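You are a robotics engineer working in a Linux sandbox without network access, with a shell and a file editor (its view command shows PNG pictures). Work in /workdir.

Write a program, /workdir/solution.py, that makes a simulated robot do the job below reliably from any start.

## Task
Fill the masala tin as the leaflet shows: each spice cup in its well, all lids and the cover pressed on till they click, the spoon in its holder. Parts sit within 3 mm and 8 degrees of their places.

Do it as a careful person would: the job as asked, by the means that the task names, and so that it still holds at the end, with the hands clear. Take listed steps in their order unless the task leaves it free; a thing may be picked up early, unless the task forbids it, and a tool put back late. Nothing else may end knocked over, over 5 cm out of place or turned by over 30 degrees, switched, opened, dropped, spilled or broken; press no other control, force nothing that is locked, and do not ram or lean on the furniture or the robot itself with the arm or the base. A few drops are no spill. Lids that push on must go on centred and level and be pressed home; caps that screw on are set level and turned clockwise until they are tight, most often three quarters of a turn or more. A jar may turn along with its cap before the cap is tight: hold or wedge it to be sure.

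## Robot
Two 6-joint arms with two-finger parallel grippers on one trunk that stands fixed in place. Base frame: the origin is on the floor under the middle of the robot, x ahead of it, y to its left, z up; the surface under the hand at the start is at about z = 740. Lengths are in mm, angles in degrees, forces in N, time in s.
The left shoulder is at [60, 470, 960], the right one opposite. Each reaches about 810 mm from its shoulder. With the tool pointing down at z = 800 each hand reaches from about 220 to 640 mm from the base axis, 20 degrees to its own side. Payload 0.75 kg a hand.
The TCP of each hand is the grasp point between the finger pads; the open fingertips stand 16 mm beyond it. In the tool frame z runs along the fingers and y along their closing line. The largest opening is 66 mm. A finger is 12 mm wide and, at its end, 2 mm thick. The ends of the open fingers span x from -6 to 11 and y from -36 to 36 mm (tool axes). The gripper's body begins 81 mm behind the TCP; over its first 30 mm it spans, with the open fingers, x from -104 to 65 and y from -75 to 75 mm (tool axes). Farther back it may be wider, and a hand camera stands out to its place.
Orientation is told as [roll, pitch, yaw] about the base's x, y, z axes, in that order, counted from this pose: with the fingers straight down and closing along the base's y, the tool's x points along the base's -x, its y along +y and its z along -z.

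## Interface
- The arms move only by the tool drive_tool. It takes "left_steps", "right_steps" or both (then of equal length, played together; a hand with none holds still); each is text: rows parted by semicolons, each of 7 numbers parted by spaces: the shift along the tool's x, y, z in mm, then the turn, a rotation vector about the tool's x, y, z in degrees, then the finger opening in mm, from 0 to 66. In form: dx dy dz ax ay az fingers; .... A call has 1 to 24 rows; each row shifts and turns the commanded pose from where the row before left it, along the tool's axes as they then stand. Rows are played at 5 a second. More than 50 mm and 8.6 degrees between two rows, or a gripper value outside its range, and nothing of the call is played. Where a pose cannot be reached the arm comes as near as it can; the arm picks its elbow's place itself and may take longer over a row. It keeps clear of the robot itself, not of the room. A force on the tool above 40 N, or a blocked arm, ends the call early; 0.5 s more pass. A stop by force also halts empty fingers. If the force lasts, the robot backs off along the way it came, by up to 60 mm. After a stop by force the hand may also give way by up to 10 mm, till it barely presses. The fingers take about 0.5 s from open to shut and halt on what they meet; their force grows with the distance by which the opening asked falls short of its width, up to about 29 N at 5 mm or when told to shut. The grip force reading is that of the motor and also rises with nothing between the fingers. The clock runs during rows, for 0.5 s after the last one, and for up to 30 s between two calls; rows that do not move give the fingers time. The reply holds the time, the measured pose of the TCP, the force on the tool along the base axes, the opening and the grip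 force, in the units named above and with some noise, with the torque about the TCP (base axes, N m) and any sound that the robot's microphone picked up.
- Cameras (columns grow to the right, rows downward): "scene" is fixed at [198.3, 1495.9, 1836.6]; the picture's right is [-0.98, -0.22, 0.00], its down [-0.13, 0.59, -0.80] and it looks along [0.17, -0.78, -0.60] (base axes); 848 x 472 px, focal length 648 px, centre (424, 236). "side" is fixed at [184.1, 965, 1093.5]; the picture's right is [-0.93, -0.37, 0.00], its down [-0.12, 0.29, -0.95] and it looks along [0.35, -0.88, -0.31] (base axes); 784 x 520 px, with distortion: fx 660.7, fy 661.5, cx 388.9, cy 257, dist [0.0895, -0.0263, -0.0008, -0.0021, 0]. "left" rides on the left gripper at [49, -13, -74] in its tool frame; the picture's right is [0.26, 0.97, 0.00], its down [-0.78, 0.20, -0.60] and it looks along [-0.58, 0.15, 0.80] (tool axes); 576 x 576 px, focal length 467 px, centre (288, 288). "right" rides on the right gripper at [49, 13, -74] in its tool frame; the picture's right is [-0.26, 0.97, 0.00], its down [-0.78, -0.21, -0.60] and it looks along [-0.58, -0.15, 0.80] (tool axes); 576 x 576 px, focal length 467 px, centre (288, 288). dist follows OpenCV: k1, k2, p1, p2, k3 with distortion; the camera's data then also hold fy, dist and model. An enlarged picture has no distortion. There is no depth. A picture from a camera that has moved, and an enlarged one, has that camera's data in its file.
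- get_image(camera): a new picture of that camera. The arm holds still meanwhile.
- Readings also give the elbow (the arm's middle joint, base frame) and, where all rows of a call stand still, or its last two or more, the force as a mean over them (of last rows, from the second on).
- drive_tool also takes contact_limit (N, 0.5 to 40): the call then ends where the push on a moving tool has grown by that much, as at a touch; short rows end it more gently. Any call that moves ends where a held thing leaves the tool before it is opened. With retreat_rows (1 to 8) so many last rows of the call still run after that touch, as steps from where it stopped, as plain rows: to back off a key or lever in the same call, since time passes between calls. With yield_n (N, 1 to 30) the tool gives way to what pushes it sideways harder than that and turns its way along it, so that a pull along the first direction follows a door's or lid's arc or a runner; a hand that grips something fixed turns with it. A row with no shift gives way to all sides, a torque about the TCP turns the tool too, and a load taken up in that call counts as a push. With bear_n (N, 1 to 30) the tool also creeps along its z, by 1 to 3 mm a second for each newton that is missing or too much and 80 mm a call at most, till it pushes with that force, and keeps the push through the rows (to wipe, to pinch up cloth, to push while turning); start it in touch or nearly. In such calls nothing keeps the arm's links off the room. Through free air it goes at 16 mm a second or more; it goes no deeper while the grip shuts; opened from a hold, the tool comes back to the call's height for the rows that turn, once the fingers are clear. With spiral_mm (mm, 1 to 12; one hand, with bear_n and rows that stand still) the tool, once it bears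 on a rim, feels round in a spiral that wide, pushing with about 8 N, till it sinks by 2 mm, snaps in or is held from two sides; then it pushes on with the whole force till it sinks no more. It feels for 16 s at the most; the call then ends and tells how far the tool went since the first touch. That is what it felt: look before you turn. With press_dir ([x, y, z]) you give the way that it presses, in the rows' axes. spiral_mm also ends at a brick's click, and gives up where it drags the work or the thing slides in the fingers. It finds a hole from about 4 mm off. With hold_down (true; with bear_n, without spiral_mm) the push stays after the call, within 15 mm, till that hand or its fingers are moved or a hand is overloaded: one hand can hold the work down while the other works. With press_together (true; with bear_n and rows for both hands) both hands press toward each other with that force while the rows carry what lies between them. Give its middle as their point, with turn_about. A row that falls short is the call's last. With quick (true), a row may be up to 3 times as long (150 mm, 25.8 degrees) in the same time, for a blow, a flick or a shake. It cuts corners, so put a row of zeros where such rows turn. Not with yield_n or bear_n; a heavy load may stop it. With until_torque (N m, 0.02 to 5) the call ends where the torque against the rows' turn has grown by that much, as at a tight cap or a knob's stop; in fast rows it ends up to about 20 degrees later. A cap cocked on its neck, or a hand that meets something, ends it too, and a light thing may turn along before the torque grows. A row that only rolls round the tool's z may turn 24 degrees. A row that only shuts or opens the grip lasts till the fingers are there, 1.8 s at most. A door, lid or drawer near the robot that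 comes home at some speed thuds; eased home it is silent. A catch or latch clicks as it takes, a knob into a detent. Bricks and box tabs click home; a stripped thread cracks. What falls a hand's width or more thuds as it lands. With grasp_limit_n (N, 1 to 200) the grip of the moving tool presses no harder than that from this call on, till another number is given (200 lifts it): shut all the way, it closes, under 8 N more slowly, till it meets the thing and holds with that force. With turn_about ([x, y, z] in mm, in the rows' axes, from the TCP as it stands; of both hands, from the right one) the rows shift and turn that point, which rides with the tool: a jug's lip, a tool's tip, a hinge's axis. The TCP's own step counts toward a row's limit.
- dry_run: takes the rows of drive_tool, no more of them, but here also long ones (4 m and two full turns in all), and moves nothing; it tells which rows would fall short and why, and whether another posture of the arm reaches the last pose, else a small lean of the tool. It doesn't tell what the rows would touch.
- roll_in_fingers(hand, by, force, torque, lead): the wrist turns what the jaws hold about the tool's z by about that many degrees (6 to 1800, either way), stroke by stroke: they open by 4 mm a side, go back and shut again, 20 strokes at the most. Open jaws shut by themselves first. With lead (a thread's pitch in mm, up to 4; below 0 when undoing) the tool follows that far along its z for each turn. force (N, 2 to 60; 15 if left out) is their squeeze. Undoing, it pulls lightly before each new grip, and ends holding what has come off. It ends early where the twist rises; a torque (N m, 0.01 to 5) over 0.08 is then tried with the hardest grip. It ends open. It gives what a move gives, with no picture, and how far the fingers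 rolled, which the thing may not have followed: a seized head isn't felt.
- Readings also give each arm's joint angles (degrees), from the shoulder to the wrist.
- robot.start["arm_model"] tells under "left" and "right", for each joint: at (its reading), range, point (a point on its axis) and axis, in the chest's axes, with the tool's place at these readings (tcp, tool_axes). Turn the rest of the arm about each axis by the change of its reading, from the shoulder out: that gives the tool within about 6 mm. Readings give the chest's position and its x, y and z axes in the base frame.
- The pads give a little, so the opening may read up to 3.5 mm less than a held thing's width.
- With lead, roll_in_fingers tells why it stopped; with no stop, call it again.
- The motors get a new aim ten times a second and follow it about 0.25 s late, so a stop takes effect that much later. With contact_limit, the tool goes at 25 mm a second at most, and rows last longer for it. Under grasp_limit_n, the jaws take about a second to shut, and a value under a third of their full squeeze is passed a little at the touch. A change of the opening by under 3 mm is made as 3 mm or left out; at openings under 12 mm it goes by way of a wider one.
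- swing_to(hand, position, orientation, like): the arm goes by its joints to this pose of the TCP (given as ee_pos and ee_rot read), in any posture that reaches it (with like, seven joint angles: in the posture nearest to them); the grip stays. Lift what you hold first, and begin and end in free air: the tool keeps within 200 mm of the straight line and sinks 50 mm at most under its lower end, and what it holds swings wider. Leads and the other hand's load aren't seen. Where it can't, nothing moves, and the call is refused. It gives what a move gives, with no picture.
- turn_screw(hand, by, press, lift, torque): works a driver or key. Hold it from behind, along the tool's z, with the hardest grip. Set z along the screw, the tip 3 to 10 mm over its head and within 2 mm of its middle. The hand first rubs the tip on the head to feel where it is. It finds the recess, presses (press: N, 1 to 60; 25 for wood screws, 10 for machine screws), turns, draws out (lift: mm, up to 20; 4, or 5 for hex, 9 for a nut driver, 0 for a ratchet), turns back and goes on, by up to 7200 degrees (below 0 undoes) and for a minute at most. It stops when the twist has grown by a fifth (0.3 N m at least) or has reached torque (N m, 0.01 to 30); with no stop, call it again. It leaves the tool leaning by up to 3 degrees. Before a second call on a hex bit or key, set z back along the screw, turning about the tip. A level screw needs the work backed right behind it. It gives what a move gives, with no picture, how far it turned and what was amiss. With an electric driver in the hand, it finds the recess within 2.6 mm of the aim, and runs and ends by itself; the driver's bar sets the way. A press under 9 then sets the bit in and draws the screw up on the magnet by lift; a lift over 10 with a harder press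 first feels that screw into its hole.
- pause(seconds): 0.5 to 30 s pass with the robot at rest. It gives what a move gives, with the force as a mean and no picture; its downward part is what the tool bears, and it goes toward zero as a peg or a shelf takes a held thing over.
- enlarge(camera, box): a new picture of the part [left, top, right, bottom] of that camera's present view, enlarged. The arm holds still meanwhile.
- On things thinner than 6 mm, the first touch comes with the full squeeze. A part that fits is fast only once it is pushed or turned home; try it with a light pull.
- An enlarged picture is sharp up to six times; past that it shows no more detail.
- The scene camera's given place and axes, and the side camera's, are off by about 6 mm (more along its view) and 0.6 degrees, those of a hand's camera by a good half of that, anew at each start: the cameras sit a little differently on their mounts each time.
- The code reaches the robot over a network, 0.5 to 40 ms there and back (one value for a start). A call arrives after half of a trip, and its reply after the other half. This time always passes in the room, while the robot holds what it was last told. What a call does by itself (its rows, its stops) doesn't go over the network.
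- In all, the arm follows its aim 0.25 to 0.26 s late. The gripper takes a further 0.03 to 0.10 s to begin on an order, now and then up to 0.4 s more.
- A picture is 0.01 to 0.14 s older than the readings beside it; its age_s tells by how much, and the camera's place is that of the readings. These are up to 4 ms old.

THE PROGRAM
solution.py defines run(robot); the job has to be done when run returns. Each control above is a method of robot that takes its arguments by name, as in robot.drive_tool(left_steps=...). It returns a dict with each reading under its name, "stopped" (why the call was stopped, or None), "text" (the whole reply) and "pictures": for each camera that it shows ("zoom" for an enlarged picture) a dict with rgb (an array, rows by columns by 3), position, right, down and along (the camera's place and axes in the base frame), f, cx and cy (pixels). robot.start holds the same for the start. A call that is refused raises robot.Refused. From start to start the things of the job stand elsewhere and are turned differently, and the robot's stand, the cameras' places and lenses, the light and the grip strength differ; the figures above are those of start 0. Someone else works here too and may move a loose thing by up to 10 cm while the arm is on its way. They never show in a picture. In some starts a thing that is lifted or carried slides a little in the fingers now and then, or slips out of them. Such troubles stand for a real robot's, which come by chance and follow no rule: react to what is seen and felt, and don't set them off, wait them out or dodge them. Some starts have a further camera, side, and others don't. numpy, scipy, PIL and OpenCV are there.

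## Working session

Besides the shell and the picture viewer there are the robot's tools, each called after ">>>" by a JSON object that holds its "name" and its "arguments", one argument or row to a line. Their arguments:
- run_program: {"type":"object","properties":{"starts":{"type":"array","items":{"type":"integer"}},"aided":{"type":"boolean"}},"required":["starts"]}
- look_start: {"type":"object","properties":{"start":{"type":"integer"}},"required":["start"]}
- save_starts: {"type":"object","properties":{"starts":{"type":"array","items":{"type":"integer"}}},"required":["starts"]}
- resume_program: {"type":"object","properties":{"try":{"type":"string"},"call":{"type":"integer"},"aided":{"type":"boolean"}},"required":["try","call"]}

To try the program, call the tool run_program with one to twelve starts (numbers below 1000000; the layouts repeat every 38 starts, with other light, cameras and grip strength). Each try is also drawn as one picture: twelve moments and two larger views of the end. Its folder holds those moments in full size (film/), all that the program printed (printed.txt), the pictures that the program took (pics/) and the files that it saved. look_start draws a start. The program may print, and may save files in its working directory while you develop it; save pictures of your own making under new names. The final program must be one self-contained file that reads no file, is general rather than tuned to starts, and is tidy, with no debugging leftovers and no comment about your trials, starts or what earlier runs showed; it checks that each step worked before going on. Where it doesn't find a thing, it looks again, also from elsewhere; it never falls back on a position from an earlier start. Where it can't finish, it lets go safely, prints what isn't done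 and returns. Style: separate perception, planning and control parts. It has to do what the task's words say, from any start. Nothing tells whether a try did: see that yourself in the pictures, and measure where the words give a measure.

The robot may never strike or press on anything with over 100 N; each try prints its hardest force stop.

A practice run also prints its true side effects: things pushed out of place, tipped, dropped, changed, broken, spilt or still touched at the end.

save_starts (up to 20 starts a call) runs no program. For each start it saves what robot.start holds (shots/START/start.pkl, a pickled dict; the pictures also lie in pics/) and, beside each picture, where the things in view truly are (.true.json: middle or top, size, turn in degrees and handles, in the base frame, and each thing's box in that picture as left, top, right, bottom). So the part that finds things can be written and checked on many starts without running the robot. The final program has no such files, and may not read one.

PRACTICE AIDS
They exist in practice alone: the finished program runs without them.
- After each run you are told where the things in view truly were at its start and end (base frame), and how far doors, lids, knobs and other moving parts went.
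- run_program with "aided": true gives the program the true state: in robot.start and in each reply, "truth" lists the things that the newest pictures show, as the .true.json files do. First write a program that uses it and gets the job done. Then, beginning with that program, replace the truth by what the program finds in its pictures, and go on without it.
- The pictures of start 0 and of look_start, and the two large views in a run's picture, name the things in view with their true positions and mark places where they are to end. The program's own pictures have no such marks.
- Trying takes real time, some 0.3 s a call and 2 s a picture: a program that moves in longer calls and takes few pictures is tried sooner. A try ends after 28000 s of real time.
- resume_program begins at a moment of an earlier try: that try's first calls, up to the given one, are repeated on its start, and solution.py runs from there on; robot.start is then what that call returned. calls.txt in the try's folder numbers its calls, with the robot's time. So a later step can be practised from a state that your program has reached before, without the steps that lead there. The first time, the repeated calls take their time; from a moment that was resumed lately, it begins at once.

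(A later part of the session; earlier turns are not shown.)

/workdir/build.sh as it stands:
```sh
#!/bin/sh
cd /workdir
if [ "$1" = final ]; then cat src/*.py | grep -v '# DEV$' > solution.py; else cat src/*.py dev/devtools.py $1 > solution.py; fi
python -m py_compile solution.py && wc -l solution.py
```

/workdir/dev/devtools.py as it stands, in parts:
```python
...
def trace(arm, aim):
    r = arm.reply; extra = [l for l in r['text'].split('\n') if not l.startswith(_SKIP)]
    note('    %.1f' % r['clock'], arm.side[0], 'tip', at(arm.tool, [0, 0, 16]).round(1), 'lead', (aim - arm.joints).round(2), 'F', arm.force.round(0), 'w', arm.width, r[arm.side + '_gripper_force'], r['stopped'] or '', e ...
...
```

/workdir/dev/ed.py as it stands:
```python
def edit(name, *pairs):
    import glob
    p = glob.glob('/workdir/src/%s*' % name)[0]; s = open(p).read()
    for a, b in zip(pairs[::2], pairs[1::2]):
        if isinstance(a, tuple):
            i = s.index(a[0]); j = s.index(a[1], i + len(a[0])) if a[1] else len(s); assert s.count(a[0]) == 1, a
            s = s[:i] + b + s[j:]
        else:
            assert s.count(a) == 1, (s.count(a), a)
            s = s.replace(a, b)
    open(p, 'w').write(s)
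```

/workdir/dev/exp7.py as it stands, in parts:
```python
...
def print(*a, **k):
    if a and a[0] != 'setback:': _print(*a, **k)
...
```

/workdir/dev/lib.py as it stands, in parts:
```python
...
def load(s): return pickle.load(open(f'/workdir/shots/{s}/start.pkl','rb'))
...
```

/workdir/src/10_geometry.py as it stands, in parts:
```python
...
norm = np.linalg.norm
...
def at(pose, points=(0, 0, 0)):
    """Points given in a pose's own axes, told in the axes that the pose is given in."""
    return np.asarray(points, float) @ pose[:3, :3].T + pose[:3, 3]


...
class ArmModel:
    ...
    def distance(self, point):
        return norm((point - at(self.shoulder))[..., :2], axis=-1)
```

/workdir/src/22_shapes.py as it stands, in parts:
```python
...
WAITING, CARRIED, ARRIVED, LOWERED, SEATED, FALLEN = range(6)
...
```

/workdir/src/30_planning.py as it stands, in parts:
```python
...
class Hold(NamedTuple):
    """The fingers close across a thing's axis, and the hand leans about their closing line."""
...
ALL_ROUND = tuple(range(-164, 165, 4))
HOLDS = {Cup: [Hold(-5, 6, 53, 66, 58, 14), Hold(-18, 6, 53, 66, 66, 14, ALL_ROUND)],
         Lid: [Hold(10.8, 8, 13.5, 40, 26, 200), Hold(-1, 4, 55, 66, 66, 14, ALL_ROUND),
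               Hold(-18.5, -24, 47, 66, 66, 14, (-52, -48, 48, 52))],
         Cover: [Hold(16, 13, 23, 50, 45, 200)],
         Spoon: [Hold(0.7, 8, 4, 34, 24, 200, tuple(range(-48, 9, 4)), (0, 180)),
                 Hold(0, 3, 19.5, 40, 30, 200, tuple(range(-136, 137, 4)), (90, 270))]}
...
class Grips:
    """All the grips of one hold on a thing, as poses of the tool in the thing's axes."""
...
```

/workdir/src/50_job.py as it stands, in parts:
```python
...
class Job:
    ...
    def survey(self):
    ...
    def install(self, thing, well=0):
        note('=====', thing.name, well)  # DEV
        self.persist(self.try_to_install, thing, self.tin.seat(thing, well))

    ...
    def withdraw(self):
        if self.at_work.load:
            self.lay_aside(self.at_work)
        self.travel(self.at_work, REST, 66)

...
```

```bash
cd /workdir && sed -n 270,290p src/30_planning.py; cat src/40_control.py; sed -n 1,132p src/50_job.py
```

```text
    hands[:, :3, 3] = -np.c_[bodies[..., :2].mean(1), bodies[..., 2].min(1) - 2]
    tilts = np.abs([tilt(pose) - 90 * isinstance(thing, Spoon) for pose in hands @ arm.held])
    spots = GRID[::16, ::16].reshape(-1, 3) + UP * TABLE
    room = np.minimum(scene.room_at(spots, but=[thing]), spots[:, 0] - scene.edge) - thing.radius
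    costs = np.abs(arm.model.distance(spots) - 400) / 200 + np.maximum(60 - room, 0) / 40
    options = [(np.inf, None)]
    for i in [i for i in np.argsort(costs) if room[i] > 18][:50]:
        tools = shifted(hands, spots[i])
        totals = costs[i] + tilts / 10 + awkwardness(arm, scene.columns(but=[thing]), tools, 66)
        options.append((totals.min(), tools[totals.argmin()]))
    return min(options, key=lambda option: option[0])[1]


# =============================================================================
# Control
# =============================================================================


class Setback(Exception):
    """A step didn't work out; it may be tried again."""


class Arm:
    """Drives one arm in joint space, making up for the play that friction gives each joint."""

    STIFFNESS = np.array([2.2, 4.3, 4.3, 2.2, 2.2, 0.8])  # N m a degree

    def __init__(self, robot, side):
        self.robot, self.side = robot, side
        self.nominal = ArmModel(side)
        self.read(robot.start)
        self.model = ArmModel(side, inverse(self.nominal.tool(self.joints)) @ camera_pose(robot.start['pictures'][side]))
        self.bias = np.zeros(6)
        self.opening = 66.0
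        self.load = self.held = None  # the thing in the fingers, and its pose in the tool's axes
        self.clicked = False
        self.anchor()

    def read(self, reply):
        self.reply = reply
        axes = Rotation.from_euler('xyz', reply[self.side + '_ee_rot'], degrees=True).as_matrix() @ FINGERS_DOWN
        self.joints = self.nominal.joints(frame(reply[self.side + '_ee_pos'], axes))
        self.width = reply[self.side + '_gripper_width']
        self.force = np.array(reply[self.side + '_wrist_force'])

    @property
    def tool(self):
        return self.model.tool(self.joints)

    def look(self):
        reply = self.robot.get_image(camera=self.side)
        view = View(reply['pictures'][self.side], self.joints, self.width, self.model)
        log_view(view, reply)  # DEV
        return view

    def anchor(self):
        """Rows only add to the commanded pose, which drifts; this sets it outright."""
        aim = self.joints + self.lead(self.joints, 0)
        tool = self.nominal.tool(aim)
        angles = Rotation.from_matrix(tool[:3, :3] @ FINGERS_DOWN).as_euler('xyz', degrees=True)
        try:
            self.read(self.robot.swing_to(hand=self.side, position=at(tool).tolist(), orientation=angles.tolist(),
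                                          like=list(self.reply[self.side + '_joint angles'])))
            self.aim = aim
        except self.robot.Refused as e:
            note('ANCHOR REFUSED', e)  # DEV
            self.aim = self.joints

    def play(self, aims, opening=None, **options):
        """Sends joint aims as rows."""
        if opening is not None:
            self.opening = float(np.clip(opening, 0, 66))
        poses = [self.nominal.tool(self.aim)]
        for aim in aims:
            last, pose = poses[-1], self.nominal.tool(aim)
            distance, angle = gap(last, pose)
            count = int(max(distance / 49, angle / 8.5)) + 1
            poses += [blend(last, pose, (i + 1) / count) for i in range(count)]
        steps = [inverse(a) @ b for a, b in zip(poses, poses[1:])]
        rows = [' '.join('%.4f' % v for v in (*at(s), *turn_vector(s[:3, :3]), self.opening)) for s in steps]
        for first in range(0, len(rows), 24):
            reply = self.robot.drive_tool(**{self.side + '_steps': ';'.join(rows[first:first + 24])}, **options)
            self.read(reply)
            trace(self, aims[-1])  # DEV
            self.clicked |= bool(re.search('heard:.*(snap|click)', reply['text']))
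            if reply['stopped'] or self.side + ' hand out of reach' in reply['text']:
                self.anchor()
                raise Setback('the %s arm was stopped: %s' % (self.side, reply['stopped'] or 'out of reach'))
        self.aim = aims[-1]

    def lead(self, joints, way):
        """How far the aim has to be ahead of joints that move the given way (-1 to 1)."""
        lever = self.model.jacobian(joints, (10, 0, -130))[2]
        sag = [0, 0.1, -0.3, 0, 0.06, 0] + lever * [0, 0.143, 0.037, 0.23, 0.23, 0]
        friction = [0.16, 0.11, 0.72, 0.18, 0.19, 0.13] + np.abs(lever) * [0, 0.086, -0.08, 0, 0, 0]
        return sag + way * friction + self.bias

    def follow(self, path, opening=None, free=True, **options):
        """Moves through joint positions. After a move in free air the leads are trimmed."""
        if not np.isfinite(path).all():
            raise Setback('a pose is beyond reach')
        aims, last, way = [], self.joints, np.zeros(6)
        for joints in path:
            way = np.clip(0.5 * way + (joints - last) / 0.15, -1, 1)
            aims.append(joints + self.lead(joints, way))
            last = joints
        self.play(aims, opening, **options)
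        if free:
            self.bias = np.clip(self.bias + 0.5 * (path[-1] - self.joints), -0.8, 0.8)

    def line(self, goal, step=15.0, **options):
        """Moves the tool straight to a pose, slowing down at the end."""
        start = self.tool
        distance, angle = gap(start, goal)
        count = int(max(distance / step, angle / 6)) + 1
        parts = [*(np.arange(1, count) / count), 1 - 0.25 / count, 1]
        self.follow(self.model.joints(np.array([blend(start, goal, t) for t in parts])), **options)

    def settle(self, goal, point=(0, 0, 16), within=(1, 1, 2), tries=4):
        """Brings a point of the tool to its place at the goal, moving as few joints as will do."""
        scale, extra = np.r_[within, 1.2, 1.2, 2.5], np.zeros(6)
        for _ in range(tries):
            tool, before = self.tool, self.joints
            error = np.r_[at(goal, point) - at(tool, point), turn_vector(goal[:3, :3] @ tool[:3, :3].T)] / scale
            if max(norm(error[:2]), abs(error[2]), norm(error[3:])) < 1:
                return
            step = sparse_step(self.model.jacobian(before, point) / scale[:, None], error)
            aim = before + step + self.lead(before, np.sign(step)) + extra
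            self.play([(self.aim + 2 * aim) / 3, aim])
            extra += 0.4 * (before + step - self.joints)

    def rise(self, height, **options):
        self.line(self.model.raised(self.tool, height), **options)

    def fingers(self, opening, **options):
        """Opens or shuts the fingers, with the joints slack."""
        self.play([self.leaning(np.zeros(3))] * 2, opening, **options)
        self.play([self.aim])

    def press(self, most, point):
        """Pushes straight down, harder and harder, until something clicks; then eases off."""
        for force in np.linspace(8, most, 5):
            if not self.clicked:
                aim = self.leaning(-UP * force, point)
                self.play([(self.aim + aim) / 2, aim, aim])
        aim = self.leaning(np.zeros(3), point)
        self.play([(self.aim + aim) / 2, aim])

    def leaning(self, force, point=(0, 0, 16)):
        """The aim at which a point of the tool, held where it is, pushes with a force."""
        torque = np.degrees(self.model.jacobian(self.joints, point)[:3].T @ force) / 1000
        return self.joints + torque / self.STIFFNESS + self.lead(self.joints, np.clip(torque, -1, 1))


def sparse_step(jacobian, error, scatter=0.08):
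    """The joint step that mends an error best, given that each joint that moves ends a little off."""
    best, least = None, np.inf
    for chosen in itertools.product((0, 1), repeat=6):
        used = jacobian * chosen
        step = np.linalg.solve(used.T @ used + 0.05 * np.eye(6), used.T @ error)
        cost = np.sum((used @ step - error) ** 2) + np.sum((used * scatter) ** 2) + 0.02 * sum(chosen)
        if any(chosen) and cost < least:
            best, least = step, cost
    return best


# =============================================================================
# The job
# =============================================================================

SURVEY = np.array([(17, -14, 104, 0, 105, 0), (10, 15, 72, 0, 99, 0), (32, 15, 72, 0, 99, 0),
                   (55, 15, 72, 0, 99, 0), (55, -14, 104, 0, 105, 0)], float)
WIDER_SURVEY = np.array([(-8, -14, 104, 0, 105, 0), (-12, 20, 64, 0, 92, 0), (4, 20, 64, 0, 88, 0),
                         (22, 20, 64, 0, 88, 0), (44, 5, 82, 0, 100, 0), (36, -20, 108, 0, 112, 0)], float)
REST = SURVEY[0]


class Job:
    def __init__(self, robot):
        self.arms = [Arm(robot, 'left'), Arm(robot, 'right')]
        self.models = [arm.model for arm in self.arms]
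        self.scene = Scene()
        self.tin = self.scene.tin
        self.calibration = Calibration(self.models)
        self.at_work = self.arms[0]
        self.stand = 0  # counts the places where the tin has stood
        self.plan = None  # of the latest grip
        self.pressed, self.missed = set(), set()

    # ---- Moving

    def travel(self, arm, joints, opening=None):
        """Takes an arm through the free air; the other one makes room first."""
        if arm is not self.at_work:
            self.travel(self.at_work, REST)
            self.at_work = arm
        if not np.isfinite(joints).all():
            raise Setback('a pose is beyond reach')
        arm.follow(route(arm.model, self.scene, arm.joints, joints, self.spheres(arm), bool(arm.load)), opening)

    @staticmethod
    def spheres(arm):
        load = at(arm.held, arm.load.body[::4]) if arm.load else np.empty((0, 3))
        return np.vstack([hand_spheres(66), np.c_[load, np.zeros(len(load))]])

    def over(self, arm, tool):
        return arm.model.raised(tool, lift_needed(self.scene, tool, self.spheres(arm)))

    def travel_over(self, arm, tool, opening=None):
        self.travel(arm, arm.model.joints(self.over(arm, tool)), opening)

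    def nearest_arm(self, point):
        return min(self.arms, key=lambda arm: arm.model.distance(point))

    # ---- Looking

    def look_at(self, arm, point, distances, slant=0.0, like=None, roll=None):
        """A picture of a point from a slant off the vertical, with the joints like some others or the hand so rolled."""
        tools, rays = viewpoints(arm.model, point, distances, (400, 110) if arm.load else (288, 200))
        costs = (np.abs(np.degrees(np.arccos(-rays[:, 2])) - slant) / 30) ** 2 + 0.2 * strain(arm.model, tools)
        costs += lift_needed(self.scene, tools, self.spheres(arm)) + norm(tools[:, :3, 3] - point, axis=1) / 500
        if roll is None:
            costs += 0.4 * effort(arm.model, tools, arm.joints if like is None else like)
        else:
            costs += np.abs(arm.model.joints(tools)[:, 5] - roll) / 40
        if arm.load:
            costs += 200 * (1 - (tools @ arm.held)[:, 2, 2])
        if not len(tools):
            raise Setback('there is no place to look from')
        self.travel_over(arm, tools[np.argmin(costs)], None if arm.load else 66)
        return self.look_past_load(arm, arm.look())

    @staticmethod
    def look_past_load(arm, view):
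        for part in arm.load.opaque if arm.load else ():
            view.hide(at(view.tool @ arm.held, part))
        return view

    def sweep(self, arm, postures):
        views = []
        for joints in postures:
            self.travel(arm, joints, 66)
            views.append(arm.look())
        return views

    def look_round(self, things, views):
        """Looks for things of one kind in some views, adding new ones of the whole table while they aren't found."""
        sweeps = itertools.product((WIDER_SURVEY, SURVEY) if len(views) > 4 else (SURVEY, WIDER_SURVEY), self.arms)
        while not self.scene.find(things, views):
            postures, arm = next(sweeps, (None, None))
            if arm is None:
                return False
            if not arm.load:
                views += self.sweep(arm, postures)
        return True

    def search(self, things, views):
        if not self.look_round(things, views):
            raise Setback('the %s was not found' % things[0].name)

    def inspect(self, arm, thing, like=None):
        """Takes a close look at a thing, and gives the view; if the thing isn't there, looks round for it."""
        slant = 45 if isinstance(thing, Spoon) else 20
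        views = []
        for distances, roll in ((thing.close, None), ((330, 380), 0), ((330, 380), 100)):
            view = self.look_at(arm, at(thing.pose, UP * thing.above / 2), distances, slant, like, roll)
            if self.scene.locate(thing, view) or (thing.state != SEATED and self.scene.find([thing], [view])):
                return view
            views.append(view)
        self.tin.contents.pop(thing, None)
        if thing.state != WAITING or not self.look_round([thing], views):
            thing.state = FALLEN
        raise Setback('the %s is not where it was' % thing.name)

    def seek(self, thing):
        """Finds a thing that may have fallen, looking from new sides until the plainest sighting stays the same."""
        spot = at(level(thing.pose), UP * 20)
        arm = self.nearest_arm(spot)
        views = [self.look_at(arm, spot, (330, 380), 25, roll=roll) for roll in (-100, 100)] + self.sweep(arm, SURVEY)
        self.search([thing], views)
        for rolls in ((-70, 70), (0, 140), (-140, -35), (35, 105)):
            before = at(thing.pose, [thing.middle, thing.middle + UP * 30])
            views += [self.look_at(self.nearest_arm(before[0]), before[0], thing.close, 28, roll=roll) for roll in rolls]
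            self.search([thing], views)
            if norm(at(thing.pose, [thing.middle, thing.middle + UP * 30]) - before) < 15:
                return next((view for view in views[:-3:-1] if self.scene.locate(thing, view)), views[-1])
        raise Setback('the %s was not made out' % thing.name)

    def find_tin(self, arm):
        """Makes sure of the tin's place and of its turn."""
        for roll in (None, 60, -60):
            if self.scene.track_tin(self.look_at(arm, at(self.tin.pose, UP * 40), (300, 350), roll=roll)):
                return self.find_holder(arm)
        self.search([self.tin], [])
        self.scene.holder_known = False
        raise Setback('the tin had been moved')

    def find_holder(self, arm):
```

```bash
cd /workdir && cat dev/exp7.py; cat dev/devtools.py; cat dev/stats.py; ls runs | tail -15
```

```text
_travel = Job.travel; _seen = set(); _rng = []
_P = {Cup: 0, Lid: 0, Cover: 0, Spoon: 1}
def _drop_travel(self, arm, joints, opening=None):
    if not _rng: _rng.append(np.random.default_rng(int(abs(arm.robot.start['left_ee_pos'][0]) * 10)))
    rng = _rng[0]; thing = arm.load
    if thing and thing not in _seen:
        _seen.add(thing)
        if rng.random() < _P[type(thing)]:
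            path = route(arm.model, self.scene, arm.joints, joints, self.spheres(arm), True)
            n = rng.integers(2, max(len(path), 3)); arm.follow(path[:n - 1])
            try: arm.follow(path[n - 1:n + 2], 66)
            except Setback: pass
            note('DROPPED', thing.name, at(arm.tool @ arm.held))
            raise Setback('TEST DROP ' + thing.name)
    _travel(self, arm, joints, opening)
Job.travel = _drop_travel
_print = print
def print(*a, **k):
    if a and a[0] != 'setback:': _print(*a, **k)
def run(robot):
    global tilt
    job = Job(robot); job.survey(); sc = job.scene
    try:
        cup = sc.cups[0]; old = HOLDS[Cup]; seat = job.tin.seat(cup, 0); _tilt = tilt
        for leans in ((-48, -44, 44, 48), (-136, -132, -128, -124, -120, 120, 124, 128, 132, 136)):
            HOLDS[Cup] = [old[1]._replace(leans=leans)]
            arm = job.arms[0]
            job.seek(cup) if cup.state == FALLEN else job.inspect(arm, cup)
            job.grip(arm, cup, job.tin.pose @ seat); job.plan = job.plan._replace(direct=False); job.lift(arm)
            tilt = lambda p: 180 - _tilt(p)
            job.lay_aside(arm); tilt = _tilt
    except Setback as s: print('setup', s)
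    HOLDS[Cup] = old; tilt = _tilt
    try: job.install(cup, 0)
    except Setback as s: print('cup', s)
    job.install(sc.cover); sits = job.sits
    for k in range(3):
        _seen.clear(); job.missed.clear(); job.tin.contents.pop(sc.spoon, None)
        job.sits = lambda *a: sits(*a) and sc.spoon in _seen
        try: job.install(sc.spoon)
        except Setback as s: print('spoon', k, s); break
import pickle as _pk, time as _time
_T = open('trace.txt', 'w'); _SKIP = ('left', 'right', 'chest', 'clock')
np.set_printoptions(suppress=True, linewidth=250, precision=2)
def note(*a):
    print(*a, file=_T, flush=True)
def trace(arm, aim):
    r = arm.reply; extra = [l for l in r['text'].split('\n') if not l.startswith(_SKIP)]
    note('    %.1f' % r['clock'], arm.side[0], 'tip', at(arm.tool, [0, 0, 16]).round(1), 'lead', (aim - arm.joints).round(2), 'F', arm.force.round(0), 'w', arm.width, r[arm.side + '_gripper_force'], r['stopped'] or '', extra or '')
import sys as _sys
_V = open('views.pkl', 'wb'); _N = [0]; _TRUTH = [[]]
def log_view(view, reply):
    f = _sys._getframe(2); tag = []
    while f and f.f_code.co_name != 'run' and len(tag) < 4: tag.append(f.f_code.co_name); f = f.f_back
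    view.number = _N[0]; _N[0] += 1; _TRUTH[0] = reply.get('truth') or []
    _pk.dump(dict(tag=tag, side=view.model.side, q=view.joints, w=view.width, x=view.model.correction, axes=view.model.camera, truth=reply.get('truth')), _V); _V.flush()
    note('  view', view.number, view.model.side[0], '<'.join(tag))
from per import *
import sys
for pat in sys.argv[1:]:
  for d in sorted(glob.glob('/workdir/runs/'+pat)):
    if not os.path.exists(d+'/trace.txt'): continue
    t=open(d+'/trace.txt').read(); out=[]
    for k,s in enumerate(t.split('=====')):
        ev=re.findall(r'SETBACK (.*)',s)
        if k and re.search(r'  find ',s): ev.append('find')
        sl=[vecs(l) for l in s.split('\n') if l.startswith('  in hand')]
        sl=[round(norm(v[0]-v[1]),1) for v in sl[1:] if len(v)==3 and norm(v[0]-v[1])>2]
        if sl: ev.append('slid %s'%[float(x) for x in sl])
        if ev: out.append('%d:%s %s'%(k,s.split('\n')[0].strip()[:16] if k else 'survey',[e.replace('the ','').replace('was stopped: stopped in ','')[:50] for e in ev[:4]]))
    print(os.path.basename(d),'n=%d'%t.count('====='),'; '.join(out))
025_start123
025_start124
025_start125
027_start116
027_start121
027_start124
027_start126
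027_start127
027_start128
027_start129
027_start130
027_start131
027_start132
027_start54
027_start55
```

```bash
cd /workdir && cat > dev/exp8.py <<'EOF'

_picking = Grips.picking
def _forced(self, arm, scene):
    c, t = _picking(self, arm, scene)
    if isinstance(self.thing, Lid) and self.thing.state == WAITING and self.hold in HOLDS[Lid][:2]:
        c = c + 100
    return c, t
def run(robot):
    job = Job(robot); job.survey(); sc = job.scene
    for well in list(sc.cups)[:3]:
        job.install(sc.cups[well], well)
    Grips.picking = _forced
    lids = sorted(sc.lids, key=lambda l: -min(m.distance(at(l.pose)) for m in job.models))
    for well, lid in zip(list(sc.cups)[:3], lids):
        try: job.install(lid, well)
        except Setback as s: print('lid', s)
    job.withdraw()
EOF
./build.sh dev/exp8.py
```

```text
1899 solution.py
```

>>> {"name": "run_program", "arguments": {
  "starts": [133,134,135,136],
  "aided": true
}}

```text
start 133: the program ran to its end; ended at 641 s after 349 calls; force stops 0; side effects: none; picture: runs/028_start133/film.png
truly, at the start (base frame, mm): round spice tin middle [463.0, 22.0, 772.0], turned -161.0 degrees; cardamom cup middle [413.0, 315.0, 766.0], turned -90.0 degrees; turmeric cup middle [297.0, 215.0, 766.0], turned 107.0 degrees; chilli cup middle [363.0, 409.0, 766.0], turned -89.0 degrees; rock salt cup middle [305.0, 491.0, 758.0], turned 25.0 degrees; mustard seed cup middle [413.0, 230.0, 766.0], turned -90.0 degrees; rose petal cup middle [329.0, 325.0, 766.0], turned -19.0 degrees; cumin cup middle [398.0, 501.0, 758.0], turned 31.0 degrees; brass spice spoon middle [581.0, 230.0, 787.0], turned -90.0 degrees; clear cup lid middle [497.0, 315.0, 759.0], turned 90.0 degrees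; clear cup lid middle [497.0, 230.0, 759.0], turned 90.0 degrees; clear cup lid middle [699.0, 375.0, 751.0], turned 137.0 degrees; clear cup lid middle [581.0, 315.0, 759.0], turned 90.0 degrees; clear cup lid middle [328.0, -162.0, 759.0], turned -65.0 degrees; clear cup lid middle [331.0, -277.0, 759.0], turned 91.0 degrees; clear cup lid middle [287.0, -401.0, 757.0], turned 67.0 degrees
truly, at the end (base frame, mm): round spice tin middle [336.0, 20.0, 772.0], turned -161.0 degrees; cardamom cup middle [348.0, 25.0, 762.0], turned -100.0 degrees; turmeric cup middle [297.0, 215.0, 766.0], turned 107.0 degrees; chilli cup middle [369.0, -33.0, 762.0], turned -16.0 degrees; rock salt cup middle [410.0, 13.0, 762.0], turned 161.0 degrees; mustard seed cup middle [413.0, 230.0, 766.0], turned -90.0 degrees; rose petal cup middle [329.0, 325.0, 766.0], turned -19.0 degrees; cumin cup middle [398.0, 501.0, 758.0], turned 31.0 degrees; brass spice spoon middle [581.0, 230.0, 787.0], turned -90.0 degrees; clear cup lid middle [497.0, 315.0, 759.0], turned 90.0 degrees; clear cup lid middle [369.0, -33.0, 785.0], turned 125.0 degrees; clear cup lid middle [348.0, 25.0, 785.0], turned 61.0 degrees; clear cup lid middle [410.0, 13.0, 785.0], turned -173.0 degrees; clear cup lid middle [328.0, -162.0, 759.0], turned -65.0 degrees; clear cup lid middle [331.0, -277.0, 759.0], turned 91.0 degrees; clear cup lid middle [287.0, -401.0, 757.0], turned 67.0 degrees
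setback: the cardamom cup is no longer under the hand
setback: the fingers do not hold the lid
setback: the fingers do not hold the lid
setback: the fingers do not hold the lid

start 134: the program ran to its end; ended at 625 s after 334 calls; force stops 0; side effects: none; picture: runs/028_start134/film.png
truly, at the start (base frame, mm): round spice tin middle [515.0, -6.0, 772.0], turned -7.0 degrees; cardamom cup middle [463.0, 265.0, 766.0], turned -90.0 degrees; turmeric cup middle [379.0, 180.0, 766.0], turned -90.0 degrees; chilli cup middle [637.0, 451.0, 758.0], turned -101.0 degrees; rock salt cup middle [379.0, 350.0, 766.0], turned -90.0 degrees; mustard seed cup middle [463.0, 180.0, 766.0], turned -90.0 degrees; rose petal cup middle [379.0, 265.0, 766.0], turned -90.0 degrees; cumin cup middle [505.0, 342.0, 766.0], turned -1.0 degrees; brass spice spoon middle [631.0, 180.0, 787.0], turned -90.0 degrees; clear cup lid middle [381.0, 439.0, 751.0], turned -173.0 degrees; clear cup lid middle [547.0, 180.0, 759.0], turned 90.0 degrees; clear cup lid middle [656.0, 350.0, 759.0], turned -178.0 degrees; clear cup lid middle [631.0, 265.0, 759.0], turned 90.0 degrees; clear cup lid middle [404.0, -191.0, 758.0], turned -152.0 degrees; clear cup lid middle [379.0, -325.0, 759.0], turned 90.0 degrees; clear cup lid middle [336.0, -413.0, 758.0], turned -90.0 degrees
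truly, at the end (base frame, mm): round spice tin middle [400.0, 25.0, 772.0], turned -8.0 degrees; cardamom cup middle [388.0, 26.0, 762.0], turned -86.0 degrees; turmeric cup middle [379.0, 180.0, 766.0], turned -90.0 degrees; chilli cup middle [395.0, 87.0, 762.0], turned -175.0 degrees; rock salt cup middle [339.0, 64.0, 762.0], turned -123.0 degrees; mustard seed cup middle [463.0, 180.0, 766.0], turned -90.0 degrees; rose petal cup middle [379.0, 265.0, 766.0], turned -90.0 degrees; cumin cup middle [505.0, 342.0, 766.0], turned -1.0 degrees; brass spice spoon middle [632.0, 179.0, 787.0], turned -90.0 degrees; clear cup lid middle [381.0, 439.0, 751.0], turned -173.0 degrees; clear cup lid middle [395.0, 87.0, 785.0], turned -43.0 degrees; clear cup lid middle [388.0, 26.0, 785.0], turned 111.0 degrees; clear cup lid middle [339.0, 64.0, 785.0], turned -43.0 degrees; clear cup lid middle [404.0, -191.0, 758.0], turned -152.0 degrees; clear cup lid middle [379.0, -325.0, 759.0], turned 90.0 degrees; clear cup lid middle [336.0, -413.0, 758.0], turned -90.0 degrees
setback: the fingers do not hold the lid
setback: the fingers do not hold the lid
setback: the fingers do not hold the lid

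start 135: the program ran to its end; ended at 598 s after 322 calls; force stops 0; side effects: none; picture: runs/028_start135/film.png
truly, at the start (base frame, mm): round spice tin middle [521.0, -118.0, 772.0], turned 5.0 degrees; cardamom cup middle [484.0, 330.0, 766.0], turned -137.0 degrees; turmeric cup middle [282.0, 71.0, 763.0], turned -29.0 degrees; chilli cup middle [589.0, 397.0, 758.0], turned 107.0 degrees; rock salt cup middle [321.0, 383.0, 758.0], turned 112.0 degrees; mustard seed cup middle [384.0, 113.0, 766.0], turned 19.0 degrees; rose petal cup middle [352.0, 193.0, 766.0], turned 84.0 degrees; cumin cup middle [324.0, 291.0, 766.0], turned 112.0 degrees; brass spice spoon middle [581.0, 130.0, 787.0], turned -90.0 degrees; clear cup lid middle [497.0, 215.0, 759.0], turned 90.0 degrees; clear cup lid middle [497.0, 130.0, 759.0], turned 90.0 degrees; clear cup lid middle [581.0, 300.0, 759.0], turned 90.0 degrees; clear cup lid middle [672.0, 219.0, 751.0], turned 123.0 degrees; clear cup lid middle [320.0, -255.0, 759.0], turned 128.0 degrees; clear cup lid middle [284.0, -369.0, 757.0], turned 17.0 degrees; clear cup lid middle [313.0, -512.0, 757.0], turned 35.0 degrees
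truly, at the end (base frame, mm): round spice tin middle [406.0, -33.0, 772.0], turned 5.0 degrees; cardamom cup middle [393.0, -34.0, 762.0], turned -130.0 degrees; turmeric cup middle [282.0, 71.0, 763.0], turned -29.0 degrees; chilli cup middle [388.0, 26.0, 762.0], turned 31.0 degrees; rock salt cup middle [337.0, -7.0, 762.0], turned 77.0 degrees; mustard seed cup middle [384.0, 113.0, 766.0], turned 19.0 degrees; rose petal cup middle [352.0, 193.0, 766.0], turned 84.0 degrees; cumin cup middle [324.0, 291.0, 766.0], turned 112.0 degrees; brass spice spoon middle [581.0, 130.0, 787.0], turned -90.0 degrees; clear cup lid middle [497.0, 215.0, 759.0], turned 90.0 degrees; clear cup lid middle [337.0, -7.0, 785.0], turned 40.0 degrees; clear cup lid middle [388.0, 26.0, 785.0], turned -2.0 degrees; clear cup lid middle [393.0, -34.0, 785.0], turned 59.0 degrees; clear cup lid middle [320.0, -255.0, 759.0], turned 128.0 degrees; clear cup lid middle [284.0, -369.0, 757.0], turned 17.0 degrees; clear cup lid middle [313.0, -512.0, 757.0], turned 35.0 degrees
setback: the fingers do not hold the lid
setback: the fingers do not hold the lid
setback: the fingers do not hold the lid

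start 136: the program ran to its end; ended at 598 s after 319 calls; force stops 0; side effects: none; picture: runs/028_start136/film.png
truly, at the start (base frame, mm): round spice tin middle [433.0, 16.0, 772.0], turned 93.0 degrees; cardamom cup middle [513.0, 495.0, 758.0], turned -128.0 degrees; turmeric cup middle [295.0, 217.0, 766.0], turned -103.0 degrees; chilli cup middle [497.0, 400.0, 766.0], turned -90.0 degrees; rock salt cup middle [303.0, 465.0, 762.0], turned 164.0 degrees; mustard seed cup middle [401.0, 186.0, 766.0], turned 11.0 degrees; rose petal cup middle [318.0, 363.0, 766.0], turned 165.0 degrees; cumin cup middle [399.0, 432.0, 766.0], turned -22.0 degrees; brass spice spoon middle [581.0, 230.0, 787.0], turned -90.0 degrees; clear cup lid middle [438.0, 310.0, 759.0], turned -94.0 degrees; clear cup lid middle [497.0, 230.0, 759.0], turned 90.0 degrees; clear cup lid middle [604.0, 423.0, 759.0], turned 152.0 degrees; clear cup lid middle [726.0, 290.0, 751.0], turned -9.0 degrees; clear cup lid middle [298.0, -149.0, 759.0], turned 88.0 degrees; clear cup lid middle [285.0, -257.0, 758.0], turned -47.0 degrees; clear cup lid middle [344.0, -429.0, 752.0], turned -47.0 degrees
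truly, at the end (base frame, mm): round spice tin middle [345.0, 37.0, 772.0], turned 94.0 degrees; cardamom cup middle [347.0, 23.0, 762.0], turned 114.0 degrees; turmeric cup middle [295.0, 217.0, 766.0], turned -103.0 degrees; chilli cup middle [285.0, 19.0, 762.0], turned -150.0 degrees; rock salt cup middle [320.0, -31.0, 762.0], turned 179.0 degrees; mustard seed cup middle [401.0, 186.0, 766.0], turned 11.0 degrees; rose petal cup middle [318.0, 363.0, 766.0], turned 165.0 degrees; cumin cup middle [399.0, 432.0, 766.0], turned -22.0 degrees; brass spice spoon middle [581.0, 230.0, 787.0], turned -90.0 degrees; clear cup lid middle [438.0, 310.0, 759.0], turned -94.0 degrees; clear cup lid middle [285.0, 19.0, 785.0], turned 20.0 degrees; clear cup lid middle [320.0, -31.0, 785.0], turned 153.0 degrees; clear cup lid middle [347.0, 23.0, 785.0], turned -94.0 degrees; clear cup lid middle [298.0, -149.0, 759.0], turned 88.0 degrees; clear cup lid middle [285.0, -257.0, 758.0], turned -47.0 degrees; clear cup lid middle [344.0, -429.0, 752.0], turned -47.0 degrees
setback: the fingers do not hold the lid
setback: the fingers do not hold the lid
setback: the fingers do not hold the lid
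```

```bash
cd /workdir && for s in 133 135; do grep -n -A22 "pick lid" runs/028_start$s/trace.txt | cut -c1-190 | head -60; done
```

```text
270:pick lid left 9.99 [  -5.17   59.88   64.57   62.82   46.31 -107.33] lean -48 (-18.5, -24) False at [697.14 379.47 747.61] 1
271-    254.5 l tip [688.6 392.8 845.2] lead [-0.08 -0.47 -0.02  0.44 -0.26  0.49] F [2. 0. 2.] w 66.0 0.1  
272-    256.5 l tip [687.  393.  762.8] lead [ 0.15 -0.6  -0.52  0.84 -0.56 -0.39] F [-10.  -1.   4.] w 66.0 0.1  
273-  view 50 l grip<fetch<try_to_install<persist
274-  before grip 0.59 1.0 [0.85 0.06 1.51] 0.4
275-    257.4 l tip [688.2 392.  765.8] lead [ 0.09 -1.46 -0.69  0.06 -0.11  0.09] F [-6. -0. -1.] w 66.0 0.1  
276-    258.8 l tip [688.  391.7 747.2] lead [ 0.17 -0.67 -0.31  0.27 -0.51 -0.07] F [-7. -0.  4.] w 65.9 0.1  
277-    259.8 l tip [689.6 392.4 747.7] lead [ 0.12 -1.54 -0.34 -0.22  0.13  0.49] F [ 7. -0. -3.] w 46.1 0.0  
278-    260.6 l tip [689.2 392.2 747.2] lead [ 0.07 -1.52 -0.35  0.06  0.15  0.35] F [ 8.  2. -3.] w 30.2 0.1  
279-SETBACK the fingers do not hold the lid
280-    262.1 l tip [689.4 395.7 747.5] lead [ 0.39 -1.41 -0.44  0.38 -0.18 -0.  ] F [ 5.  1. -2.] w 66.0 0.1  
281-    262.8 l tip [689.6 395.5 747.6] lead [ 0.36 -1.4  -0.44  0.36 -0.14  0.06] F [ 5.  0. -1.] w 66.0 0.0  
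282-    264.4 l tip [689.7 394.5 779. ] lead [-0.   -2.26 -0.24 -0.05  0.07  0.15] F [11.  2. -6.] w 66.0 0.0  
283-    268.2 l tip [603.  433.2 961.1] lead [ 0.21 -1.64 -0.24 -0.39 -0.15  0.22] F [ 8. -1. -2.] w 66.0 0.0  
284-  view 51 l look_at<seek<fetch<try_to_install
285-    273.8 l tip [611.9 386.3 962.6] lead [-1.25 -0.15 -1.54 11.86 -1.36 56.46] F [-6. -0.  0.] w 66.0 0.0  
286-    276.3 l tip [620.3 370.1 974.8] lead [-0.3  -0.41 -0.86  0.58  0.02 -0.19] F [-4. -0.  1.] w 66.0 0.1  
287-  view 52 l look_at<seek<fetch<try_to_install
288-    280.9 l tip [ 277.3  404.7 1056.7] lead [-0.06 -1.2   0.16 -0.23  0.27 -0.66] F [ 5. -1.  1.] w 66.0 0.1  
289-  view 53 l sweep<seek<fetch<try_to_install
290-    283.1 l tip [ 461.9  402.4 1033.7] lead [-0.35 -0.4  -0.72  0.01 -0.41 -0.34] F [-8.  2. -3.] w 66.0 0.1  
291-  view 54 l sweep<seek<fetch<try_to_install
292-    285.1 l tip [ 408.8  255.1 1032.7] lead [-0.02 -1.55 -0.49  0.06  0.32 -0.21] F [10. -6.  3.] w 66.0 0.0  
--
306:pick lid left 0.61 [  7.48  63.5   43.53   6.53  53.24 154.33] lean 20 (10.8, 8) True at [704.66 370.77 748.41] 1
307-    343.0 l tip [706.4 370.6 841.2] lead [-0.13 -0.72 -0.52 -0.03  0.12  0.32] F [ 4. -0.  1.] w 39.0 0.0  
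308-    344.8 l tip [706.  369.2 774.3] lead [-0.03 -0.15 -0.55 -0.22  0.1   0.31] F [ 2. -1.  2.] w 39.0 0.1  
309-  view 60 l grip<fetch<try_to_install<persist
310-  before grip 0.66 0.91 [-0.22 -0.04 -2.53] 2.1
311-    345.7 l tip [705.  370.3 771.3] lead [-0.05 -2.37  0.07  0.14 -0.58  0.03] F [20. -3. -4.] w 39.0 0.0  
312-    347.3 l tip [705.5 371.8 750.4] lead [ 0.13  0.09 -0.95 -0.32  0.45  0.38] F [ 2. -0.  6.] w 39.0 0.4  
313-    348.2 l tip [706.  371.7 750.4] lead [ 0.02 -1.29 -0.2   0.25 -0.08 -0.42] F [12. -2.  3.] w 39.0 0.3  
314-    349.1 l tip [706.1 371.3 750.4] lead [ 0.06 -1.27 -0.19  0.05  0.3  -0.37] F [ 8. -0.  0.] w 38.9 0.1  
315-    350.1 l tip [706.  371.3 750.4] lead [ 0.02 -1.27 -0.02  0.33  0.22 -0.89] F [14. -2. -0.] w 38.9 0.0  
316-    351.0 l tip [705.8 369.  751.8] lead [-0.18 -1.33 -0.45 -0.3  -0.21  0.18] F [-8.  1.  0.] w 13.2 33.2  
317-    351.7 l tip [706.  369.1 751.9] lead [-0.19 -1.35 -0.4  -0.22 -0.22  0.21] F [-8.  2.  0.] w 13.2 33.2  
318-    353.5 l tip [706.9 369.3 779.2] lead [-0.   -2.31 -0.55 -0.2   0.09  0.39] F [15. -2. -4.] w 13.6 0.6  
319-    354.6 l tip [706.1 370.  804.1] lead [ 0.01 -2.37 -0.92 -0.19 -0.04  0.45] F [-0.  1. -4.] w 13.2 33.2  
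320-  view 61 l check_load<lift<fetch<try_to_install
321-  in hand 0.63 0.68 0.62 [-1.19  0.   18.15] [-0.68  0.05 18.5 ] [-0.71 -1.65 -0.  ]
322-place lid [0.05] [-116]
323-    359.0 l tip [346.5  24.4 853.6] lead [-0.1  -1.87 -0.13 -0.02 -0.07 -0.12] F [ 6. -8. -2.] w 13.2 33.4  
324-  view 62 l check_load<hover<set_down<fetch
325-  in hand 0.86 0.87 0.56 [-0.68  0.05 18.5 ] [-0.83  0.1  18.85] [-0.09  0.31  0.  ]
326-  tin 0.71 0.46 [347.23  26.32 740.04] -160.4 0.4
327-  hover 11 [  0.85   2.7  -57.03] 0.4
328-    361.0 l tip [348.5  27.3 795.6] lead [-0.04 -0.32 -0.19 -0.08  0.03  0.18] F [ 1. -1.  3.] w 13.2 32.7  
--
358:pick lid left 6.54 [  -2.41   52.78   77.91   57.7    61.99 -127.22] lean -48 (-18.5, -24) False at [579.34 319.2  756.48] 1
359-    385.3 l tip [578.5 333.8 846.9] lead [-0.26 -2.25  0.29  0.5  -0.12 -0.36] F [12.  0. -4.] w 66.0 0.0  
360-    387.0 l tip [576.2 335.9 773.8] lead [ 0.02 -0.32 -0.81  0.62 -0.26 -0.25] F [-8.  0.  4.] w 66.0 0.1  
361-  view 67 l grip<fetch<try_to_install<persist
362-  before grip 0.59 1.0 [ 0.19 -0.46  0.32] 0.4
363-    388.1 l tip [577.8 333.8 774.1] lead [ 0.09 -1.23 -0.34  0.41 -0.15  0.3 ] F [ 0.  1. -0.] w 66.0 0.1  
364-    389.6 l tip [578.3 334.2 755.8] lead [-0.09 -0.46 -0.64  0.35  0.05 -0.34] F [-9. -1.  4.] w 66.0 0.0  
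365-    391.9 l tip [578.3 334.1 756. ] lead [ 0.01 -1.3  -0.32  0.19  0.05  0.08] F [ 3. -0. -2.] w 22.3 0.0  
366-    392.6 l tip [578.4 334.  756.1] lead [-0.   -1.29 -0.32  0.16  0.07  0.15] F [ 8.  2. -4.] w 8.6 0.0  
367-SETBACK the fingers do not hold the lid
368-    393.5 l tip [578.3 334.  756.1] lead [-0.02 -1.31 -0.28  0.32  0.04  0.06] F [ 2. -0. -1.] w 65.7 0.0  
369-    394.3 l tip [578.4 334.  756.2] lead [-0.02 -1.31 -0.25  0.34  0.03  0.03] F [ 2.  1. -2.] w 65.7 0.0  
255:pick lid left 10.93 [  7.57  66.85  49.72  58.98  55.1  -93.89] lean -48 (-18.5, -24) False at [676.92 218.7  747.47] 1
256-    237.6 l tip [672.1 234.  846.9] lead [-0.14 -0.53  0.17  0.69 -0.37 -0.13] F [-0.  0.  1.] w 65.5 0.0  
257-    239.5 l tip [671.3 233.3 764.5] lead [ 0.01 -0.52 -0.58  0.43 -0.4  -0.33] F [-8.  1.  3.] w 65.5 0.0  
258-  view 48 l grip<fetch<try_to_install<persist
259-  before grip 0.6 1.0 [ 0.98 -0.85  1.91] 0.5
260-    240.4 l tip [673.  234.2 765.1] lead [ 0.05 -1.55 -0.65  0.22  0.04  0.09] F [-5. -0. -1.] w 65.5 0.1  
261-    241.7 l tip [673.8 234.6 748.6] lead [ 0.12 -0.3  -1.01  0.28  0.26  0.02] F [-12.   2.   4.] w 65.5 0.1  
262-    242.8 l tip [671.3 233.3 748.5] lead [ 0.04 -1.45 -0.47  0.54 -0.03 -0.03] F [ 3. -1. -3.] w 65.5 0.1  
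263-    243.8 l tip [672.3 233.3 749. ] lead [ 0.06 -1.44 -0.46  0.39 -0.38 -0.04] F [-1. -0. -1.] w 65.5 0.2  
264-    244.7 l tip [672.2 233.1 748.6] lead [ 0.04 -1.41 -0.59  0.08  0.22  0.22] F [ 3.  0. -2.] w 49.6 0.2  
265-    245.4 l tip [672.2 233.3 748.6] lead [ 0.03 -1.33 -0.7   0.17  0.33  0.11] F [ 7. -0. -3.] w 33.6 0.1  
266-SETBACK the fingers do not hold the lid
267-    246.3 l tip [672.2 233.2 748.7] lead [ 0.05 -1.45 -0.35  0.33  0.02 -0.07] F [ 6. -1. -2.] w 65.5 0.0  
268-    247.0 l tip [672.1 233.2 748.7] lead [ 0.05 -1.42 -0.41  0.31  0.04 -0.04] F [ 6. -0. -2.] w 65.5 0.0  
269-    248.6 l tip [670.9 233.4 777.2] lead [ 0.05 -2.43 -0.3   0.26  0.18  0.37] F [10. -1. -6.] w 65.5 0.1  
270-    253.3 l tip [583.5 216.9 971.4] lead [ 0.12 -2.02  0.01 -0.39 -0.29  0.09] F [ 9. -6. -0.] w 65.5 0.0  
271-  view 49 l look_at<seek<fetch<try_to_install
272-    258.8 l tip [591.6 196.4 956.1] lead [-3.3   2.45 -8.53 16.24  3.62 63.29] F [-9.  4. -3.] w 65.5 0.0  
273-    261.5 l tip [595.4 172.  967.2] lead [-0.22 -0.57 -0.66  0.4  -0.16  0.08] F [-10.   5.  -2.] w 65.5 0.1  
274-  view 50 l look_at<seek<fetch<try_to_install
275-    265.2 l tip [ 285.1  403.9 1057.5] lead [-0.14 -0.96 -0.03 -0.08  0.16 -0.13] F [ 5. -1.  2.] w 65.5 0.1  
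276-  view 51 l sweep<seek<fetch<try_to_install
277-    267.4 l tip [ 470.4  398.5 1034.1] lead [-0.15 -0.1  -1.15  0.   -0.03  0.01] F [-8.  0. -3.] w 65.5 0.1  
--
293:pick lid left 0.81 [ 18.64  63.25  46.53  17.28  45.97 150.38] lean 28 (10.8, 8) True at [680.23 210.97 747.87] 1
294-    325.1 l tip [680.6 208.9 840.2] lead [-0.18 -0.58 -0.72  0.14 -0.18  0.19] F [-8.  3.  1.] w 41.6 0.0  
295-    326.8 l tip [680.6 209.3 770.7] lead [-0.03 -0.36 -0.65 -0.02 -0.28  0.26] F [-3.  1.  3.] w 41.6 0.1  
296-  view 58 l grip<fetch<try_to_install<persist
297-  before grip 0.74 0.91 [-0.78  0.24 -0.72] 1.8
298-    328.3 l tip [681.1 209.3 751.1] lead [-0.09 -0.44 -0.09  0.24 -0.51 -0.16] F [ 2. -1.  3.] w 41.6 0.1  
299-    329.2 l tip [681.  209.5 750.8] lead [-0.04 -1.45 -0.23 -0.23 -0.14 -0.26] F [-2.  0.  0.] w 41.6 0.1  
300-    330.7 l tip [681.6 209.5 752.7] lead [ 0.03 -1.36 -0.49 -0.09 -0.34  0.21] F [-4.  1.  0.] w 13.2 30.1  
301-    331.4 l tip [681.7 209.5 752.8] lead [ 0.04 -1.37 -0.44 -0.08 -0.38  0.2 ] F [-4.  1.  0.] w 13.2 30.5  
302-    333.1 l tip [681.9 209.6 778.9] lead [-0.05 -2.34 -0.72  0.05  0.07 -0.23] F [10. -3. -6.] w 13.2 29.9  
303-    334.2 l tip [682.5 210.8 804.3] lead [ 0.07 -2.44 -0.92 -0.07  0.05 -0.05] F [ 2. -1. -6.] w 13.2 30.0  
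304-  view 59 l check_load<lift<fetch<try_to_install
305-  in hand 0.56 0.68 0.57 [-2.57  0.   17.54] [-3.03 -0.06 16.52] [-0.48 -1.63 -0.  ]
306-place lid [0.03] [88]
307-    337.6 l tip [397.8 -40.4 854. ] lead [ 0.09 -2.08 -0.23  0.12  0.02  0.1 ] F [ 7. -8. -4.] w 13.2 30.1  
308-  view 60 l check_load<hover<set_down<fetch
309-  in hand 0.86 0.9 0.58 [-3.03 -0.06 16.52] [-3.36 -0.01 17.11] [-0.07  0.01 -0.  ]
310-  tin 0.66 0.41 [397.43 -35.7  739.77] 4.7 0.2
311-  hover 11 [ -0.32   2.07 -58.26] 0.6
312-    339.6 l tip [396.  -38.5 795.8] lead [-0.11 -0.09 -0.74 -0.19  0.07  0.35] F [1. 0. 2.] w 13.2 30.2  
313-  view 61 l check_load<hover<set_down<fetch
314-  in hand 0.84 0.89 0.58 [-3.03 -0.06 16.52] [-3.4  -0.02 17.17] [-0.07 -0.01 -0.  ]
315-  tin 0.66 0.28 [397.55 -35.6  739.92] 4.8 0.2
--
342:pick lid left 6.72 [  18.29   56.4    69.78   56.97   67.87 -116.65] lean -48 (-18.5, -24) False at [501.68 129.22 757.  ] 1
343-    366.6 l tip [507.5 145.4 843.7] lead [-0.06 -0.35 -0.87  0.38  0.38  0.4 ] F [-9.  3.  2.] w 65.9 0.0  
344-    368.4 l tip [508.5 145.  774.1] lead [ 0.2  -0.31 -0.71  0.24  0.02  0.13] F [-3.  2.  4.] w 65.9 0.0  
345-  view 65 l grip<fetch<try_to_install<persist
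346-  before grip 0.62 1.0 [-0.14 -0.61  0.43] 0.4
347-    369.3 l tip [506.7 143.8 773. ] lead [ 0.24 -1.18 -0.42  0.04  0.21  0.29] F [-1.  0. -0.] w 65.9 0.1  
348-    370.6 l tip [505.7 143.7 755.8] lead [ 0.01 -0.35 -0.71  0.41 -0.04 -0.15] F [-6.  4.  4.] w 65.9 0.0  
349-    371.6 l tip [506.4 143.3 756.1] lead [ 0.07 -1.32 -0.17  0.14  0.07  0.06] F [ 4. -1. -1.] w 51.0 0.1  
350-    372.3 l tip [506.4 143.3 756.2] lead [ 0.07 -1.29 -0.21  0.13  0.09  0.13] F [ 4. -2. -1.] w 35.1 0.0  
351-SETBACK the fingers do not hold the lid
352-    373.2 l tip [506.4 143.3 756.2] lead [ 0.07 -1.2  -0.44  0.19  0.17  0.08] F [-2.  0.  0.] w 65.9 0.0  
353-    373.9 l tip [506.5 143.2 756.3] lead [ 0.06 -1.21 -0.39  0.2   0.16  0.05] F [-1.  1. -0.] w 65.9 0.1  
```

```bash
cd /workdir/dev && python - <<'EOF'
from ed import edit
edit('30', """         Lid: [Hold(10.8, 8, 13.5, 40, 26, 200), Hold(-1, 4, 55, 66, 66, 14, ALL_ROUND),
               Hold(-18.5, -24, 47, 66, 66, 14, (-52, -48, 48, 52))],""", """         Lid: [Hold(10.8, 8, 13.5, 40, 26, 200), Hold(-1, 4, 55, 66, 66, 14, ALL_ROUND)],""",
"the others are for what has fallen or lies far away.", "the second is for what has fallen.")
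import glob,re,numpy as np,os
rows=[]
for f in sorted(glob.glob('/workdir/runs/*/trace.txt')):
    for l in open(f):
        m=re.match(r'pick (.*?) (left|right) (\S+) .* at \[\s*(\S+)\s+(\S+)\s+(\S+)\s*\]',l)
        if m:
            p=np.array([float(m[4]),float(m[5])]); d=min(np.linalg.norm(p-[60,470]),np.linalg.norm(p-[60,-470]))
            rows.append((round(d),f.split('/')[-2],m[1],m[3],p))
rows.sort(key=lambda r:-r[0])
print(len(rows))
for r in rows[:25]: print(r)
EOF
```

```text
636
(878, '024_start37', 'spoon', 'inf', array([813.89,  20.37]))
(823, '024_start55', 'spoon', 'inf', array([ 799.67, -108.18]))
(820, '024_start55', 'spoon', 'inf', array([789.12, -94.61]))
(803, '024_start55', 'spoon', 'inf', array([ 774.81, -104.31]))
(798, '024_start55', 'spoon', 'inf', array([ 771.66, -108.63]))
(794, '024_start55', 'spoon', 'inf', array([ 773.79, -121.58]))
(789, '023_start32', 'spoon', 'inf', array([ 760.41, -106.88]))
(785, '023_start32', 'spoon', 'inf', array([ 752.86, -101.88]))
(781, '024_start55', 'spoon', 'inf', array([ 762.36, -127.98]))
(778, '024_start55', 'spoon', 'inf', array([ 757.92, -125.38]))
(777, '024_start32', 'spoon', 'inf', array([694.03, -20.8 ]))
(765, '024_start32', 'spoon', '22.95', array([ 734.97, -110.26]))
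(765, '024_start32', 'spoon', '3.84', array([692.88, -39.85]))
(760, '024_start26', 'spoon', 'inf', array([720.07,  92.44]))
(756, '024_start26', 'spoon', 'inf', array([713.41,  90.6 ]))
(746, '024_start26', 'spoon', '25.78', array([706.31,  98.29]))
(734, '023_start33', 'spoon', '11.52', array([ 717.89, -145.4 ]))
(732, '024_start32', 'spoon', '10.04', array([ 710.19, -133.16]))
(731, '024_start26', 'spoon', '11.03', array([687.64,  96.01]))
(725, '024_start32', 'spoon', '2.18', array([ 700.7 , -131.75]))
(717, '024_start37', 'spoon', '2.79', array([711.76, 172.08]))
(711, '024_start37', 'spoon', '1.09', array([707.59, 176.98]))
(711, '024_start55', 'spoon', '4.34', array([ 726.23, -222.45]))
(711, '025_start119', 'lid', '2.64', array([737.65, 253.78]))
(709, '024_start37', 'spoon', '1.47', array([704.84, 175.43]))
```

```bash
cd /workdir/dev && cat > disturb.py <<'EOF'
import glob,pickle,numpy as np,sys,os
np.set_printoptions(suppress=True,precision=0)
for pat in sys.argv[1:]:
  for d in sorted(glob.glob('/workdir/runs/'+pat)):
    if not os.path.exists(d+'/views.pkl'): continue
    f=open(d+'/views.pkl','rb'); V=[]
    while True:
        try: V.append(pickle.load(f))
        except Exception: break
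    seen={}
    for i,v in enumerate(V):
        for t in v.get('truth') or []:
            p=t.get('middle') or t.get('top')
            if p is None: continue
            p=np.array(p,float); n=t.get('name') or t.get('what')
            L=seen.setdefault(n,[])
            for e in L:
                if np.linalg.norm(e[0]-p)<4: e[2]=i; e[3]+=1; break
            else: L.append([p,i,i,1])
    tins=[e[0] for e in seen.get('round spice tin',[])]
    for n,L in seen.items():
        for e in L:
            if e[1]>10 and e[3]>=2 and n!='round spice tin' and e[0][2]<790 and min(np.linalg.norm((e[0]-t)[:2]) for t in tins)>125:
                dist=min(np.linalg.norm(e[0][:2]-[60,470]),np.linalg.norm(e[0][:2]-[60,-470]))
                src=[x[0] for x in L if x[2]<e[1] and np.linalg.norm(x[0]-e[0])<115]
                print(os.path.basename(d),n,e[0],e[1:],round(dist),src[-1:] )
EOF
python disturb.py '01[5-9]_*' '02[0-2]_*' '02[5-8]_*' 2>&1 | tail -50
```

```text
(no output)
```

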